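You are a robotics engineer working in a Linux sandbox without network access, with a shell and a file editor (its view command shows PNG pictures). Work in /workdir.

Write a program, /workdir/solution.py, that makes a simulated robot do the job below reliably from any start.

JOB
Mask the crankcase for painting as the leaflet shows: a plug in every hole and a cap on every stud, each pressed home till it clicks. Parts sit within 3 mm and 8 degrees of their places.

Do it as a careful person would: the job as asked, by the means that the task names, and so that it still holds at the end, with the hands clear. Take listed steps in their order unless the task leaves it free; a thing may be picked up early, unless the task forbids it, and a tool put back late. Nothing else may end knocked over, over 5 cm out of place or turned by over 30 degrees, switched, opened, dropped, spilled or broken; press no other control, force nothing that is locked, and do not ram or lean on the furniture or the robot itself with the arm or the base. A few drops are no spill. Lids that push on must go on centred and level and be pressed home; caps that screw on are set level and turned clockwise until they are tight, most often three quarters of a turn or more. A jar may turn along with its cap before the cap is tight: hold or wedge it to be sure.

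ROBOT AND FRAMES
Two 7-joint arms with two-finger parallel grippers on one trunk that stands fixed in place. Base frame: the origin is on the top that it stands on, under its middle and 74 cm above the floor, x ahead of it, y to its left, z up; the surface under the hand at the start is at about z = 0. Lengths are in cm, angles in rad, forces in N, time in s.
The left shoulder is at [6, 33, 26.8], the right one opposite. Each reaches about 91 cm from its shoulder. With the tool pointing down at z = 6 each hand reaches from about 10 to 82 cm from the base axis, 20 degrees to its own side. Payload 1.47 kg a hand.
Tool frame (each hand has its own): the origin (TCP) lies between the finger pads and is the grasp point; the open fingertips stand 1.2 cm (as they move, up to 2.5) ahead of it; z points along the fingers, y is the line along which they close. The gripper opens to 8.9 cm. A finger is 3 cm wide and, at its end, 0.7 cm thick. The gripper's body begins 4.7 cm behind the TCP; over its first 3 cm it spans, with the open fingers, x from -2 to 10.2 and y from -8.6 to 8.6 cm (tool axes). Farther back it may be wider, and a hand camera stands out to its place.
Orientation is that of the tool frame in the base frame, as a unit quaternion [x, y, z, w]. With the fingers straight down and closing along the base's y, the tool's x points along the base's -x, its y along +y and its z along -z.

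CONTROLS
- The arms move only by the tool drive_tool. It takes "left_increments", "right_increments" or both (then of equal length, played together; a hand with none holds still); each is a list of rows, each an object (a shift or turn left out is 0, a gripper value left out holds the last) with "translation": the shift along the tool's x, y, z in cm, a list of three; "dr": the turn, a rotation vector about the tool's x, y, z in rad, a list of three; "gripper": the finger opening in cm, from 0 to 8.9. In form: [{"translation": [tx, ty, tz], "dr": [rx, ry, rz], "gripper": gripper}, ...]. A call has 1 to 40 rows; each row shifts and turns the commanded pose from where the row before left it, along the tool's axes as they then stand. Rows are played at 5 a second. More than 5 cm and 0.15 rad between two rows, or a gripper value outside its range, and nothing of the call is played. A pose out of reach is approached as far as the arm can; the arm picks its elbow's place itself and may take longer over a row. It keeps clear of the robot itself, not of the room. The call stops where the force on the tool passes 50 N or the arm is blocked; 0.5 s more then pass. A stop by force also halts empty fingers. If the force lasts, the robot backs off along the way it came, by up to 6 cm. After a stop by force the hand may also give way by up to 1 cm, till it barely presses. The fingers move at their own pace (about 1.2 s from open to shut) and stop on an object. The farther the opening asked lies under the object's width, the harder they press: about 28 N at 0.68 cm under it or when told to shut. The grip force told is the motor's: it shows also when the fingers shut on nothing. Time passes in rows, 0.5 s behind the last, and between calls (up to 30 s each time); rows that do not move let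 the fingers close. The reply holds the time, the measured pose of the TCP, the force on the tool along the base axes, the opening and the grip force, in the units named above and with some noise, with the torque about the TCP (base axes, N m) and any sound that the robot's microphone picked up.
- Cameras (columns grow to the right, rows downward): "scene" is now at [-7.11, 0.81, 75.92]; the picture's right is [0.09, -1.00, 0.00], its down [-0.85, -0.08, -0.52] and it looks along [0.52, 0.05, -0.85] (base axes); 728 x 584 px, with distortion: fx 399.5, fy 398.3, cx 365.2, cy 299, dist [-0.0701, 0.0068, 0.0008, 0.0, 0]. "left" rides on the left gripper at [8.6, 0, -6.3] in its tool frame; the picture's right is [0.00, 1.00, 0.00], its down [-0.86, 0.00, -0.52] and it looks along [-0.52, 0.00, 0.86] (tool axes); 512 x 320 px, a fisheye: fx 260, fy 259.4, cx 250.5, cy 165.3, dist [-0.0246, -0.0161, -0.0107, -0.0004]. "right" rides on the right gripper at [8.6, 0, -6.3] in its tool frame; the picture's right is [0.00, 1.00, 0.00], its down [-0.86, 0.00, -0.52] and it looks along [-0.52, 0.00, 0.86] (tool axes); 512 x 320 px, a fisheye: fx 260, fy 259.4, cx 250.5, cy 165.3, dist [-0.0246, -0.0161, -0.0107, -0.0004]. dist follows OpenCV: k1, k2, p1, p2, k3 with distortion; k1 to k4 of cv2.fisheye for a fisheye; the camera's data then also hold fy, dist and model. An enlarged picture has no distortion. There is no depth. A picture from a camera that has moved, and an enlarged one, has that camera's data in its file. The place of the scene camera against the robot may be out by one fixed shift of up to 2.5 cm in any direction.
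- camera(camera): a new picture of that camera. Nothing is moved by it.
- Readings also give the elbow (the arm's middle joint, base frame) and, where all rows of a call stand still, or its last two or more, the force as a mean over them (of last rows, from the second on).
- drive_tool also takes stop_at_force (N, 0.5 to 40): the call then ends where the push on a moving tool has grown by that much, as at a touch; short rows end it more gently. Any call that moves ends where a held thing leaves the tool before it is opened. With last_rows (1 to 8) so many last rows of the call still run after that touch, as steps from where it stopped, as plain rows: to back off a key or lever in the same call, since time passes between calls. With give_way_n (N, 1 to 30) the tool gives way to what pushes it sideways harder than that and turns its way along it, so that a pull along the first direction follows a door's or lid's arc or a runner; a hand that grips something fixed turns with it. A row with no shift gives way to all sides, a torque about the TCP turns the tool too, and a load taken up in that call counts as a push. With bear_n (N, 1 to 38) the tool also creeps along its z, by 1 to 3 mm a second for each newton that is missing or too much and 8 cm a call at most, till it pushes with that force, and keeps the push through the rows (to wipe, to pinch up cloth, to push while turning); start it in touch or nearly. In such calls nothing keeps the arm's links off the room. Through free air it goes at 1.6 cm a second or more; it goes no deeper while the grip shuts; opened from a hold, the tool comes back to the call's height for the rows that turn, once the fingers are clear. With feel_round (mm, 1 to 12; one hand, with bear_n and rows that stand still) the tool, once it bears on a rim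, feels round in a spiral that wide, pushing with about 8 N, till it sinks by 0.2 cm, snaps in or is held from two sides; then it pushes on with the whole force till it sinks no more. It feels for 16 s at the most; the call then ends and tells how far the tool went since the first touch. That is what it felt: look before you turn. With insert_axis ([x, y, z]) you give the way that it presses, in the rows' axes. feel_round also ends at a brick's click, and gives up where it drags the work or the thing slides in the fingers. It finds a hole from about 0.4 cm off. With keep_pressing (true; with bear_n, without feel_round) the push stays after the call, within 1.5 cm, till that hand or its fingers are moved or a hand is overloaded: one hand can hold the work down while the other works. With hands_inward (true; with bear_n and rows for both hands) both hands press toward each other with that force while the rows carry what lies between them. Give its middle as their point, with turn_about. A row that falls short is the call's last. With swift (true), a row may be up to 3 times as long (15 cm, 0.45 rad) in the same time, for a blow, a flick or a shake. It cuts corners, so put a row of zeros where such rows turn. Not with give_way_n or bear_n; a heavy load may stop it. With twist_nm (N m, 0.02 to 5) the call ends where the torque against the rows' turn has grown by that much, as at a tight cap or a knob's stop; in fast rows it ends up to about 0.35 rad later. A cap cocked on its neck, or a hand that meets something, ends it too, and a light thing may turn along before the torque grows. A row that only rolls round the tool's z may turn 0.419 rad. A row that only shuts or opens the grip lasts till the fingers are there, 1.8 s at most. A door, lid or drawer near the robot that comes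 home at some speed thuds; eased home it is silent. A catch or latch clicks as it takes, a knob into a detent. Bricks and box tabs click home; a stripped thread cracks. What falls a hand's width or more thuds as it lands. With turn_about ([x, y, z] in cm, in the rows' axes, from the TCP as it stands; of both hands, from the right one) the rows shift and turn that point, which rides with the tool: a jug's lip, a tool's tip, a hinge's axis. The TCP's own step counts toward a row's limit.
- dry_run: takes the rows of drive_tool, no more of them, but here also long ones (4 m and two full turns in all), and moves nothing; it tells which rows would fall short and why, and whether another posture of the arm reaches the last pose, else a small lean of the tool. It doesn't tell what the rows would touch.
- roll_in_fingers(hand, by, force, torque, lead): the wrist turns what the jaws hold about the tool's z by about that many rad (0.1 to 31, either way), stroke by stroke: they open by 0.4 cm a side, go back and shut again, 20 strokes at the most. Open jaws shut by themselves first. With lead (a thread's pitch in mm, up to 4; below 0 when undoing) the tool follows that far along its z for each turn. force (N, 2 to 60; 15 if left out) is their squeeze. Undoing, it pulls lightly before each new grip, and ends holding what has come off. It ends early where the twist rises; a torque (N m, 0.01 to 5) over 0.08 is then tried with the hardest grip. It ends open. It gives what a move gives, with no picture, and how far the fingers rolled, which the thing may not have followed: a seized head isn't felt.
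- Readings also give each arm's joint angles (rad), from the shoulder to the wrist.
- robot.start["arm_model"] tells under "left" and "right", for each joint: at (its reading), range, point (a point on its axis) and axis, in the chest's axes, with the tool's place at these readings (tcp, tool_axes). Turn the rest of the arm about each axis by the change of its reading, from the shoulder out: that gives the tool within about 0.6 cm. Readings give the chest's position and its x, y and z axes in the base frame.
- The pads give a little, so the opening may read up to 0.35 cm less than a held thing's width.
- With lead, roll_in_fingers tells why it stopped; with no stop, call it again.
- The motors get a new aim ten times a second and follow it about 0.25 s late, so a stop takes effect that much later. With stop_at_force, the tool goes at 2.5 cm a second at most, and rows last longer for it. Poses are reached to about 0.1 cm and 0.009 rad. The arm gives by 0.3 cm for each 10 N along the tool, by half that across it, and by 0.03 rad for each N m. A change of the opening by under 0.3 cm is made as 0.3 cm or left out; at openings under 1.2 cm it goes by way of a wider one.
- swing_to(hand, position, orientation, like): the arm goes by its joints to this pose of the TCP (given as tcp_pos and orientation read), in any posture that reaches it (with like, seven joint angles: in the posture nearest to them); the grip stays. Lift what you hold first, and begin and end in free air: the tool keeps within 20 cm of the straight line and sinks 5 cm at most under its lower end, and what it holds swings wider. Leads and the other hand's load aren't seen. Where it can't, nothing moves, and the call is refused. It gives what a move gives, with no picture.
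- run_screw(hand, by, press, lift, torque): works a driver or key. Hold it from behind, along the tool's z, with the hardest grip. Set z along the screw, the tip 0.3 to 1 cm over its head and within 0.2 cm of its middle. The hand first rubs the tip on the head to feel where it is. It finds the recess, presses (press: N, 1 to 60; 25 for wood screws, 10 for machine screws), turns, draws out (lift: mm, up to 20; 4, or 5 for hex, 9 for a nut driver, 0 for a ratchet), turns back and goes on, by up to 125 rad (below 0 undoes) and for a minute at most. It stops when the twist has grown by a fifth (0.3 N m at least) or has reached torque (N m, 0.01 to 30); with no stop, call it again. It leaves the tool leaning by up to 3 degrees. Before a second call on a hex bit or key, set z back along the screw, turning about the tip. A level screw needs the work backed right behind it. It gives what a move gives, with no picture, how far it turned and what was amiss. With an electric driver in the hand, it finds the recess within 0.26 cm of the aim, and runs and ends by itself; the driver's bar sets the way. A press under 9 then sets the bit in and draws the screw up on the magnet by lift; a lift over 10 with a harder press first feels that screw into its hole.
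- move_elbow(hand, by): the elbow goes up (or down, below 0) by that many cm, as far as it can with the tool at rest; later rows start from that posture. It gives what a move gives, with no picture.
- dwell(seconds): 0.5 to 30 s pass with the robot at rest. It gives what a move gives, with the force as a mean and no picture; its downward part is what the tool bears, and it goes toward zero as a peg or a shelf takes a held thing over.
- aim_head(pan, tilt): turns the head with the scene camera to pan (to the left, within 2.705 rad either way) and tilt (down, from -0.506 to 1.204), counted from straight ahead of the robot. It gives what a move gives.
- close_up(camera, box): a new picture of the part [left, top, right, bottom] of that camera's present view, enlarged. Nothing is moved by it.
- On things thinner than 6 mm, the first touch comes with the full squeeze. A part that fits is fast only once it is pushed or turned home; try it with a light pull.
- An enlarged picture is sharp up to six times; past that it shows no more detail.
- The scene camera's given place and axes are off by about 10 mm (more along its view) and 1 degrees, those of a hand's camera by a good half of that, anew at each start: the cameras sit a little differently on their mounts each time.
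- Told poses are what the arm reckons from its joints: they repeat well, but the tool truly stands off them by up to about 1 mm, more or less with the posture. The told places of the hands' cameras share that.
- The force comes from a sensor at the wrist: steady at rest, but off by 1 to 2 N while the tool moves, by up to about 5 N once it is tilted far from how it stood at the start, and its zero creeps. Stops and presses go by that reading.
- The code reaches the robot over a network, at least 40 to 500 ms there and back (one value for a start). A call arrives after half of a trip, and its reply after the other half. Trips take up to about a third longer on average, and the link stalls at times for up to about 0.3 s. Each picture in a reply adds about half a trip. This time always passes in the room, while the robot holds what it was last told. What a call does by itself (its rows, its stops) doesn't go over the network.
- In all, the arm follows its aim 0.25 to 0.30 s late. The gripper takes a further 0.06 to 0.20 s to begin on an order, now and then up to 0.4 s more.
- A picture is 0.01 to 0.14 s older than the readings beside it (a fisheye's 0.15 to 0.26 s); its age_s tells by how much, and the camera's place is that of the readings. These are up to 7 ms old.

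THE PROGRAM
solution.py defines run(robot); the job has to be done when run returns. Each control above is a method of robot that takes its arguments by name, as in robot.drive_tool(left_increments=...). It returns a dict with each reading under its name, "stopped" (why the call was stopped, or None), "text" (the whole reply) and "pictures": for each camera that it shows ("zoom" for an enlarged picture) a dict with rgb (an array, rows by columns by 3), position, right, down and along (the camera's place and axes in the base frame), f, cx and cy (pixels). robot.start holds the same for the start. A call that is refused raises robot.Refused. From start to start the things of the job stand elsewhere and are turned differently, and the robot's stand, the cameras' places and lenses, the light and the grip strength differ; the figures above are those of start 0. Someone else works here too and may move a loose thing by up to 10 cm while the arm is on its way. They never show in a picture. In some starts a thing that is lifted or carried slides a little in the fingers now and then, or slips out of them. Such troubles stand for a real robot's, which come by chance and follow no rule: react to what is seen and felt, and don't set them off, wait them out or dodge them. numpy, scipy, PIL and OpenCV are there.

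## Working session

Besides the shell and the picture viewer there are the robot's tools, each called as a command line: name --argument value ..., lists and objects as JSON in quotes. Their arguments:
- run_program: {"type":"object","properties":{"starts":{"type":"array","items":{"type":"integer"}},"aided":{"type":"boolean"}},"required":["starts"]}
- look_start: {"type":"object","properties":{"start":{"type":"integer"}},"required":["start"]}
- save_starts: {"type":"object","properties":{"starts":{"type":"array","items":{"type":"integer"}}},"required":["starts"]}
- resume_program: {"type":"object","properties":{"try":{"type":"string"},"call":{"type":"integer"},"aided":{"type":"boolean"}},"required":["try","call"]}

Start 0 reads:
clock: 0.0
left_tcp_pos: [37.43, 38.15, 32.36]
left_orientation: [-0.002, 1.0, 0.0, 0.0]
left_ft_force: [0.0, 0.0, 0.0]
left_ft_torque: [0.0, 0.0, 0.0]
left_grip_width: 8.88
left_grasp_force: 0.1
left_joint angles: [-0.873, -0.654, 0.51, 2.257, 0.302, 1.478, 2.66]
left_elbow: [-1.21, 20.51, 52.79]
right_tcp_pos: [46.2, -2.45, 36.41]
right_orientation: [0.0, 1.0, 0.0, 0.0]
right_ft_force: [0.0, 0.0, 0.0]
right_ft_torque: [0.0, 0.0, 0.0]
right_grip_width: 8.88
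right_grasp_force: 0.0
right_joint angles: [0.48, 0.105, 0.183, 1.527, -0.019, 1.511, -2.478]
right_elbow: [12.8, -28.4, 55.4]
chest position: [-0.01, 0.03, 26.81]
chest axes: [[1.0, 0.0, 0.0], [0.0, 1.0, 0.0], [0.0, 0.0, 1.0]]
head pan, tilt: [0.091, 1.021]
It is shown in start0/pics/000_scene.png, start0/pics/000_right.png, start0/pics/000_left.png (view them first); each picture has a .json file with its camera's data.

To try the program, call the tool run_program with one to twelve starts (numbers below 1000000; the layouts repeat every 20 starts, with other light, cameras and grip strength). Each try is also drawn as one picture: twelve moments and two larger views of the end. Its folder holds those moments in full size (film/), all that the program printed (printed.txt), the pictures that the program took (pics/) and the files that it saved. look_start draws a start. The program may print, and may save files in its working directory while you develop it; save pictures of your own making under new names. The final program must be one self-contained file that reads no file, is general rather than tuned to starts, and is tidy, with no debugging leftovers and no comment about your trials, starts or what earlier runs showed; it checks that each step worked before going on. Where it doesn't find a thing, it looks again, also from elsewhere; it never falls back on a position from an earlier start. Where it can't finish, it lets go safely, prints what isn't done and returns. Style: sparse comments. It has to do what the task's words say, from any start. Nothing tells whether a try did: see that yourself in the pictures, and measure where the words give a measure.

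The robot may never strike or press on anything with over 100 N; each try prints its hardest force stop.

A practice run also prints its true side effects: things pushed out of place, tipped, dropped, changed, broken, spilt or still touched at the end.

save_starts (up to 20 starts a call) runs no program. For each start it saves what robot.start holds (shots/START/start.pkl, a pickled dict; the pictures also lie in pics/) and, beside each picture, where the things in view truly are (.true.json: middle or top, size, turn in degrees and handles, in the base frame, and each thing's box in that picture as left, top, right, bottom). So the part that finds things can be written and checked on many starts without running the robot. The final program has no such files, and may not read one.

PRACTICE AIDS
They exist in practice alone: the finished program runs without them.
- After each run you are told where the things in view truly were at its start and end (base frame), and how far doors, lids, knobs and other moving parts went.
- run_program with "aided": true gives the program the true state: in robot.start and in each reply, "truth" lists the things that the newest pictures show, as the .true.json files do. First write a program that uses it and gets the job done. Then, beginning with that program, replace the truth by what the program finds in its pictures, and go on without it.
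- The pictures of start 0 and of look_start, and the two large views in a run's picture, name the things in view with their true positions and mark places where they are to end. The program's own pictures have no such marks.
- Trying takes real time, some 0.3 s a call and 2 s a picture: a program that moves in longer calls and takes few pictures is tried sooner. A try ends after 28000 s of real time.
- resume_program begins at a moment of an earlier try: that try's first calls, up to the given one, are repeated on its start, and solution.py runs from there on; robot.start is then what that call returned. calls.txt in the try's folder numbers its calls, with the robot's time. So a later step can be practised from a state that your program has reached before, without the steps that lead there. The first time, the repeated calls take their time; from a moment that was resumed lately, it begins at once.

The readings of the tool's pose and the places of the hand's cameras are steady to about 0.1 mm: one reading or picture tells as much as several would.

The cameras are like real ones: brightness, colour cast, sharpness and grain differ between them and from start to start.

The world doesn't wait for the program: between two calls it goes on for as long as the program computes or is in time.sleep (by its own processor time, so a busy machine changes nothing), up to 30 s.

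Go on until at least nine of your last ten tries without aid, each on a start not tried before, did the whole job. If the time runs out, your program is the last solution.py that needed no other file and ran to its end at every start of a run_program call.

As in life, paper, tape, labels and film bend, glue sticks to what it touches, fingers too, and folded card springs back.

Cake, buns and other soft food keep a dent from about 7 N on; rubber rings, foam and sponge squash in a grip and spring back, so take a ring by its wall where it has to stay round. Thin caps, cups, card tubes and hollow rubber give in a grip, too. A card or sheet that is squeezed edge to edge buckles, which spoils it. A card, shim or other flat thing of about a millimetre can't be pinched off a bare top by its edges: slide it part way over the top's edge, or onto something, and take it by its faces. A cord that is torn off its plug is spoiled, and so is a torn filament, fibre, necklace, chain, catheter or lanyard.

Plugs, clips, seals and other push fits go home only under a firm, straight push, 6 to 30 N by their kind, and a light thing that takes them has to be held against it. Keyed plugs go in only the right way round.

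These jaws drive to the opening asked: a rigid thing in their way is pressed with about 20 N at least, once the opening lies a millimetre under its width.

```bash
cd /workdir; ls -laR . | head -50; for f in start0/pics/*.json; do echo $f; cat $f; echo; done; nproc; free -g; python3 -c "import cv2, scipy, numpy; print(cv2.__version__, scipy.__version__, numpy.__version__)"
```

```text
.:
total 16
drwxr-xr-x  4 agent agent 4096 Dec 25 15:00 .
drwxr-xr-x 22 root  root  4096 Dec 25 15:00 ..
drwxr-xr-x  2 agent agent 4096 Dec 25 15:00 pics
drwxr-xr-x  3 agent agent 4096 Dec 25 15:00 start0

./pics:
total 8
drwxr-xr-x 2 agent agent 4096 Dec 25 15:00 .
drwxr-xr-x 4 agent agent 4096 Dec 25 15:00 ..

./start0:
total 12
drwxr-xr-x 3 agent agent 4096 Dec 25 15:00 .
drwxr-xr-x 4 agent agent 4096 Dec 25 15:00 ..
drwxr-xr-x 2 agent agent 4096 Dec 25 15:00 pics

./start0/pics:
total 1056
drwxr-xr-x 2 agent agent   4096 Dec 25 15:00 .
drwxr-xr-x 3 agent agent   4096 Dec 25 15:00 ..
-rw-r--r-- 1 agent agent    266 Jan  1  1970 000_left.json
-rw-r--r-- 1 agent agent 225461 Jan  1  1970 000_left.png
-rw-r--r-- 1 agent agent    271 Jan  1  1970 000_right.json
-rw-r--r-- 1 agent agent 254339 Jan  1  1970 000_right.png
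-rw-r--r-- 1 agent agent    266 Jan  1  1970 000_scene.json
-rw-r--r-- 1 agent agent 570716 Jan  1  1970 000_scene.png
start0/pics/000_left.json
{"position": [28.85, 38.08, 38.72], "right": [-0.0039, 1.0, -0.0], "down": [0.8566, 0.0033, 0.516], "along": [0.516, 0.002, -0.8566], "f": 260.0, "cx": 250.5, "cy": 165.3, "fy": 259.4, "dist": [-0.0246, -0.0161, -0.0107, -0.0004], "model": "fisheye", "age_s": 0.179}
start0/pics/000_right.json
{"position": [37.61, -2.46, 42.88], "right": [-0.0013, 1.0, 0.0006], "down": [0.8565, 0.0007, 0.5161], "along": [0.5161, 0.0012, -0.8565], "f": 260.0, "cx": 250.5, "cy": 165.3, "fy": 259.4, "dist": [-0.0246, -0.0161, -0.0107, -0.0004], "model": "fisheye", "age_s": 0.188}
start0/pics/000_scene.json
{"position": [-7.11, 0.81, 75.92], "right": [0.09, -0.9959, 0.0], "down": [-0.8492, -0.0767, -0.5224], "along": [0.5203, 0.047, -0.8527], "f": 399.5, "cx": 365.2, "cy": 299.0, "fy": 398.3, "dist": [-0.0701, 0.0068, 0.0008, 0.0, 0], "model": "radial", "age_s": 0.048}
2
               total        used        free      shared  buff/cache   available
Mem:               3           0           3           0           0           3
Swap:              0           0           0
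4.12.0 1.16.1 2.3.5
```

View /workdir/start0/pics/000_scene.png

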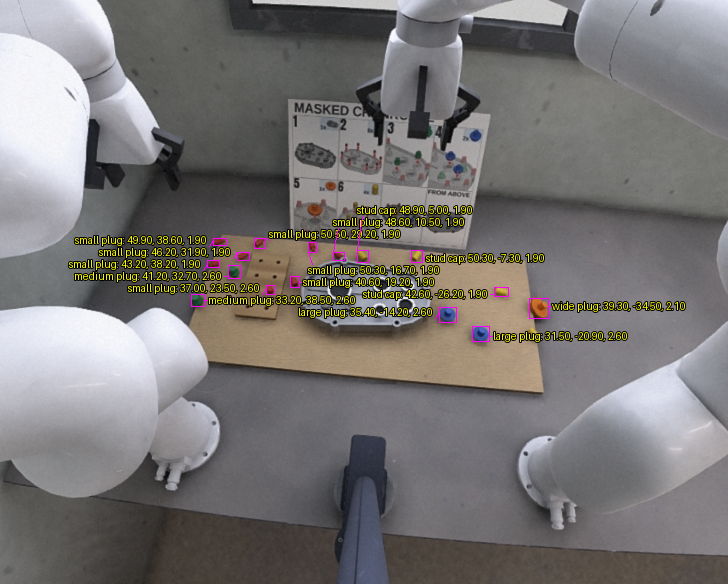

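View /workdir/start0/pics/000_right.png

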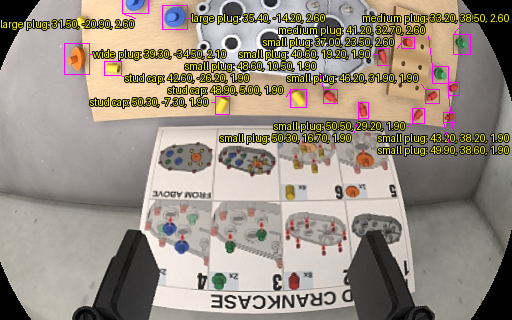

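View /workdir/start0/pics/000_left.png

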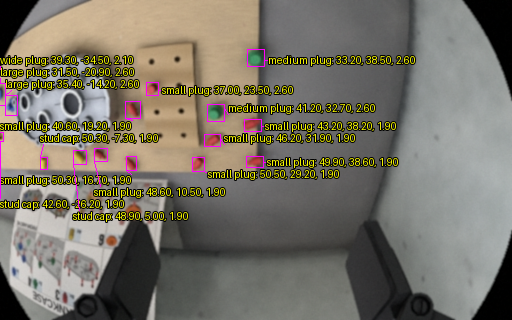

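save_starts --starts '[0,1,2,3,4,5,6,7,8,9,10,11,12,13,14,15,16,17,18,19]'

```text
shots/0: start.pkl, pics/000_scene.true.json, pics/000_right.true.json, pics/000_left.true.json
shots/1: start.pkl, pics/000_scene.true.json, pics/000_right.true.json, pics/000_left.true.json
shots/2: start.pkl, pics/000_scene.true.json, pics/000_right.true.json, pics/000_left.true.json
shots/3: start.pkl, pics/000_scene.true.json, pics/000_right.true.json, pics/000_left.true.json
shots/4: start.pkl, pics/000_scene.true.json, pics/000_right.true.json, pics/000_left.true.json
shots/5: start.pkl, pics/000_scene.true.json, pics/000_right.true.json, pics/000_left.true.json
shots/6: start.pkl, pics/000_scene.true.json, pics/000_right.true.json, pics/000_left.true.json
shots/7: start.pkl, pics/000_scene.true.json, pics/000_right.true.json, pics/000_left.true.json
shots/8: start.pkl, pics/000_scene.true.json, pics/000_right.true.json, pics/000_left.true.json
shots/9: start.pkl, pics/000_scene.true.json, pics/000_right.true.json, pics/000_left.true.json
shots/10: start.pkl, pics/000_scene.true.json, pics/000_right.true.json, pics/000_left.true.json
shots/11: start.pkl, pics/000_scene.true.json, pics/000_right.true.json, pics/000_left.true.json
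shots/12: start.pkl, pics/000_scene.true.json, pics/000_right.true.json, pics/000_left.true.json
shots/13: start.pkl, pics/000_scene.true.json, pics/000_right.true.json, pics/000_left.true.json
shots/14: start.pkl, pics/000_scene.true.json, pics/000_right.true.json, pics/000_left.true.json
shots/15: start.pkl, pics/000_scene.true.json, pics/000_right.true.json, pics/000_left.true.json
shots/16: start.pkl, pics/000_scene.true.json, pics/000_right.true.json, pics/000_left.true.json
shots/17: start.pkl, pics/000_scene.true.json, pics/000_right.true.json, pics/000_left.true.json
shots/18: start.pkl, pics/000_scene.true.json, pics/000_right.true.json, pics/000_left.true.json
shots/19: start.pkl, pics/000_scene.true.json, pics/000_right.true.json, pics/000_left.true.json
```

look_start --start 1

```text
clock: 0.0
left_tcp_pos: [36.37, 14.59, 33.6]
left_orientation: [0.0, 1.0, 0.001, 0.002]
left_ft_force: [0.0, 0.0, 0.0]
left_ft_torque: [0.0, 0.0, 0.0]
left_grip_width: 8.88
left_grasp_force: 0.1
left_joint angles: [1.075, -0.468, -0.41, 2.135, -0.185, 1.44, -2.414]
left_elbow: [3.61, 41.81, 55.1]
right_tcp_pos: [42.18, -19.12, 28.87]
right_orientation: [0.0, 1.0, 0.0, 0.0]
right_ft_force: [0.0, 0.0, 0.0]
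right_ft_torque: [0.0, 0.0, 0.0]
right_grip_width: 8.88
right_grasp_force: 0.1
right_joint angles: [1.412, -0.513, -0.853, 2.162, -0.389, 1.351, -2.424]
right_elbow: [8.1, -44.9, 54.01]
chest position: [0.01, 0.01, 26.82]
chest axes: [[1.0, 0.0004, 0.0], [-0.0004, 1.0, 0.0], [0.0, 0.0, 1.0]]
head pan, tilt: [-0.154, 1.033]
pictures: runs/002_start1/pics/000_scene.png, runs/002_start1/pics/000_right.png, runs/002_start1/pics/000_left.png
```

```bash
cd /workdir; ls shots/0 shots/0/pics; python3 - <<'E'
import pickle, json
d=pickle.load(open('shots/0/start.pkl','rb'))
for k,v in d.items():
    if k=='pictures':
        for c,p in v.items(): print(c,{kk:(vv.shape if kk=='rgb' else vv) for kk,vv in p.items()})
    else: print(k,repr(v))
t=json.load(open('shots/0/pics/000_scene.true.json'))
print(type(t))
for x in (t if isinstance(t,list) else t.items()): print(x)
E
```

```text
shots/0:
pics
start.pkl

shots/0/pics:
000_left.json
000_left.png
000_left.true.json
000_right.json
000_right.png
000_right.true.json
000_scene.json
000_scene.png
000_scene.true.json
stopped None
text 'clock: 0.0\nleft_tcp_pos: [37.43, 38.15, 32.36]\nleft_orientation: [-0.002, 1.0, 0.0, 0.0]\nleft_ft_force: [0.0, 0.0, 0.0]\nleft_ft_torque: [0.0, 0.0, 0.0]\nleft_grip_width: 8.88\nleft_grasp_force: 0.1\nleft_joint angles: [-0.873, -0.654, 0.51, 2.257, 0.302, 1.478, 2.66]\nleft_elbow: [-1.21, 20.51, 52.79]\nright_tcp_pos: [46.2, -2.45, 36.41]\nright_orientation: [0.0, 1.0, 0.0, 0.0]\nright_ft_force: [0.0, 0.0, 0.0]\nright_ft_torque: [0.0, 0.0, 0.0]\nright_grip_width: 8.88\nright_grasp_force: 0.0\nright_joint angles: [0.48, 0.105, 0.183, 1.527, -0.019, 1.511, -2.478]\nright_elbow: [12.8, -28.4, 55.4]\nchest position: [-0.01, 0.03, 26.81]\nchest axes: [[1.0, 0.0, 0.0], [0.0, 1.0, 0.0], [0.0, 0.0, 1.0]]\nhead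 pan, tilt: [0.091, 1.021]'
clock 0.0
left_tcp_pos [37.43, 38.15, 32.36]
left_orientation [-0.002, 1.0, 0.0, 0.0]
left_ft_force [0.0, 0.0, 0.0]
left_ft_torque [0.0, 0.0, 0.0]
left_grip_width 8.88
left_grasp_force 0.1
left_joint angles [-0.873, -0.654, 0.51, 2.257, 0.302, 1.478, 2.66]
left_elbow [-1.21, 20.51, 52.79]
right_tcp_pos [46.2, -2.45, 36.41]
right_orientation [0.0, 1.0, 0.0, 0.0]
right_ft_force [0.0, 0.0, 0.0]
right_ft_torque [0.0, 0.0, 0.0]
right_grip_width 8.88
right_grasp_force 0.0
right_joint angles [0.48, 0.105, 0.183, 1.527, -0.019, 1.511, -2.478]
right_elbow [12.8, -28.4, 55.4]
chest position [-0.01, 0.03, 26.81]
chest axes [[1.0, 0.0, 0.0], [0.0, 1.0, 0.0], [0.0, 0.0, 1.0]]
head pan, tilt [0.091, 1.021]
scene {'position': array([-7.11,  0.81, 75.92]), 'right': array([ 0.09  , -0.9959,  0.    ]), 'down': array([-0.8492, -0.0767, -0.5224]), 'along': array([ 0.5203,  0.047 , -0.8527]), 'f': 399.5, 'cx': 365.2, 'cy': 299.0, 'fy': 398.3, 'dist': array([-0.0701,  0.0068,  0.0008,  0.    ,  0.    ]), 'model': 'radial', 'age_s': 0.048, 'rgb': (584, 728, 3)}
right {'position': array([37.61, -2.46, 42.88]), 'right': array([-1.3e-03,  1.0e+00,  6.0e-04]), 'down': array([8.565e-01, 7.000e-04, 5.161e-01]), 'along': array([ 0.5161,  0.0012, -0.8565]), 'f': 260.0, 'cx': 250.5, 'cy': 165.3, 'fy': 259.4, 'dist': array([-0.0246, -0.0161, -0.0107, -0.0004]), 'model': 'fisheye', 'age_s': 0.188, 'rgb': (320, 512, 3)}
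left {'position': array([28.85, 38.08, 38.72]), 'right': array([-0.0039,  1.    , -0.    ]), 'down': array([0.8566, 0.0033, 0.516 ]), 'along': array([ 0.516 ,  0.002 , -0.8566]), 'f': 260.0, 'cx': 250.5, 'cy': 165.3, 'fy': 259.4, 'dist': array([-0.0246, -0.0161, -0.0107, -0.0004]), 'model': 'fisheye', 'age_s': 0.179, 'rgb': (320, 512, 3)}
arm_model {'left': {'at': [-0.87249, -0.65397, 0.50929, 2.25706, 0.30264, 1.47882, 2.66023], 'range': [[-3.05433, 3.05433], [-2.02458, 2.05949], [-3.05433, 3.05433], [-0.05236, 3.15905], [-3.05433, 3.05433], [-1.65806, 3.10669], [-3.05433, 3.05433]], 'point': [[6.0, 33.0, 0.0], [6.0, 33.0, 0.0], [-5.46, 19.35, 23.26], [-1.16, 20.49, 26.05], [30.71, 34.63, 30.26], [30.71, 34.63, 30.26], [37.43, 38.17, 20.56]], 'axis': [[0.0, 0.0, -1.0], [-0.7659, 0.6429, 0.0], [0.3911, 0.4659, -0.7937], [-0.4199, 0.8577, 0.2966], [-0.8814, -0.4634, 0.0922], [-0.4653, 0.8851, -0.0001], [0.0002, 0.0003, 1.0]], 'slides': [False, False, False, False, False, False, False], 'tcp': [37.43, 38.16, 5.58], 'tool_axes': [[-1.0, -0.0027, 0.0002], [-0.0027, 1.0, -0.0003], [-0.0002, -0.0003, -1.0]]}, 'right': {'at': [0.47997, 0.10489, 0.18361, 1.52751, -0.01902, 1.51093, -2.47802], 'range': [[-3.05433, 3.05433], [-2.02458, 2.05949], [-3.05433, 3.05433], [-0.05236, 3.15905], [-3.05433, 3.05433], [-1.65806, 3.10669], [-3.05433, 3.05433]], 'point': [[6.0, -33.0, 0.0], [6.0, -33.0, 0.0], [8.72, -31.58, 29.14], [12.83, -28.36, 28.6], [40.22, -7.13, 34.29], [40.22, -7.13, 34.29], [46.2, -2.45, 24.59]], 'axis': [[0.0, 0.0, 1.0], [-0.4618, 0.887, 0.0], [0.0928, 0.0483, 0.9945], [-0.6151, 0.7882, 0.0191], [0.7862, 0.615, -0.0598], [-0.6161, 0.7876, 0.0001], [0.0, 0.0001, -1.0]], 'slides': [False, False, False, False, False, False, False], 'tcp': [46.2, -2.44, 9.61], 'tool_axes':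 [[-1.0, -0.0002, 0.0], [-0.0002, 1.0, 0.0001], [0.0, 0.0001, -1.0]]}}
<class 'dict'>
('time_s', 0.0)
('things', [{'name': 'small plug', 'centre': [50.5, 29.2, 1.9], 'size': [1.4, 1.4, 2.5], 'yaw': -125.0, 'tilt': 90, 'foot_top_z': [1.1, 2.7], 'box': [254, 238, 265, 248]}, {'name': 'small plug', 'centre': [40.6, 19.2, 1.9], 'size': [1.4, 1.4, 2.5], 'yaw': 118.0, 'tilt': 90, 'foot_top_z': [1.0, 2.8], 'box': [290, 276, 299, 287]}, {'name': 'small plug', 'centre': [43.2, 38.2, 1.9], 'size': [1.4, 1.4, 2.5], 'yaw': -157.0, 'tilt': 90, 'foot_top_z': [1.1, 2.7], 'box': [207, 260, 219, 267]}, {'name': 'small plug', 'centre': [37.0, 23.5, 2.6], 'size': [1.4, 1.4, 2.5], 'yaw': -90.0, 'tilt': 0, 'foot_top_z': [1.3, 3.8], 'box': [266, 285, 274, 294]}, {'name': 'small plug', 'centre': [46.2, 31.9, 1.9], 'size': [1.4, 1.4, 2.5], 'yaw': -145.0, 'tilt': 90, 'foot_top_z': [1.1, 2.8], 'box': [237, 252, 249, 260]}, {'name': 'small plug', 'centre': [50.3, 16.7, 1.9], 'size': [1.4, 1.4, 2.5], 'yaw': -66.0, 'tilt': 90, 'foot_top_z': [1.0, 2.8], 'box': [308, 242, 316, 252]}, {'name': 'small plug', 'centre': [49.9, 38.6, 1.9], 'size': [1.4, 1.4, 2.5], 'yaw': -172.0, 'tilt': 91, 'foot_top_z': [1.0, 2.7], 'box': [213, 238, 226, 245]}, {'name': 'small plug', 'centre': [48.6, 10.5, 1.9], 'size': [1.4, 1.4, 2.5], 'yaw': 145.0, 'tilt': 90, 'foot_top_z': [1.0, 2.8], 'box': [333, 252, 344, 260]}, {'name': 'medium plug', 'centre': [41.2, 32.7, 2.6], 'size': [2.4, 2.4, 2.8], 'yaw': 59.0, 'tilt': 0, 'foot_top_z': [1.2, 4.0], 'box': [228, 265, 240, 278]}, {'name': 'medium plug', 'centre': [33.2, 38.5, 2.6], 'size': [2.4, 2.4, 2.8], 'yaw': 61.0, 'tilt': 0, 'foot_top_z': [1.2, 4.0], 'box': [191, 294, 204, 306]}, {'name': 'large plug', 'centre': [35.4, -14.2, 2.6], 'size': [3.4, 3.4, 2.8], 'yaw': -80.0, 'tilt':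 0, 'foot_top_z': [1.2, 4.0], 'box': [439, 307, 456, 322]}, {'name': 'large plug', 'centre': [31.5, -20.9, 2.6], 'size': [3.4, 3.4, 2.8], 'yaw': -46.0, 'tilt': 0, 'foot_top_z': [1.2, 4.0], 'box': [472, 326, 489, 341]}, {'name': 'wide plug', 'centre': [39.3, -34.5, 2.1], 'size': [4.6, 4.6, 2.8], 'yaw': 37.0, 'tilt': 26, 'foot_top_z': [-0.6, 4.7], 'box': [529, 298, 548, 318]}, {'name': 'stud cap', 'centre': [50.3, -7.3, 1.9], 'size': [1.5, 1.5, 2.5], 'yaw': -113.0, 'tilt': 89, 'foot_top_z': [1.0, 2.9], 'box': [411, 250, 422, 262]}, {'name': 'stud cap', 'centre': [42.6, -26.2, 1.9], 'size': [1.5, 1.5, 2.5], 'yaw': 166.0, 'tilt': 90, 'foot_top_z': [1.1, 2.8], 'box': [494, 287, 508, 296]}, {'name': 'stud cap', 'centre': [48.9, 5.0, 1.9], 'size': [1.5, 1.5, 2.5], 'yaw': 128.0, 'tilt': 89, 'foot_top_z': [1.0, 2.9], 'box': [357, 250, 368, 262]}])
```

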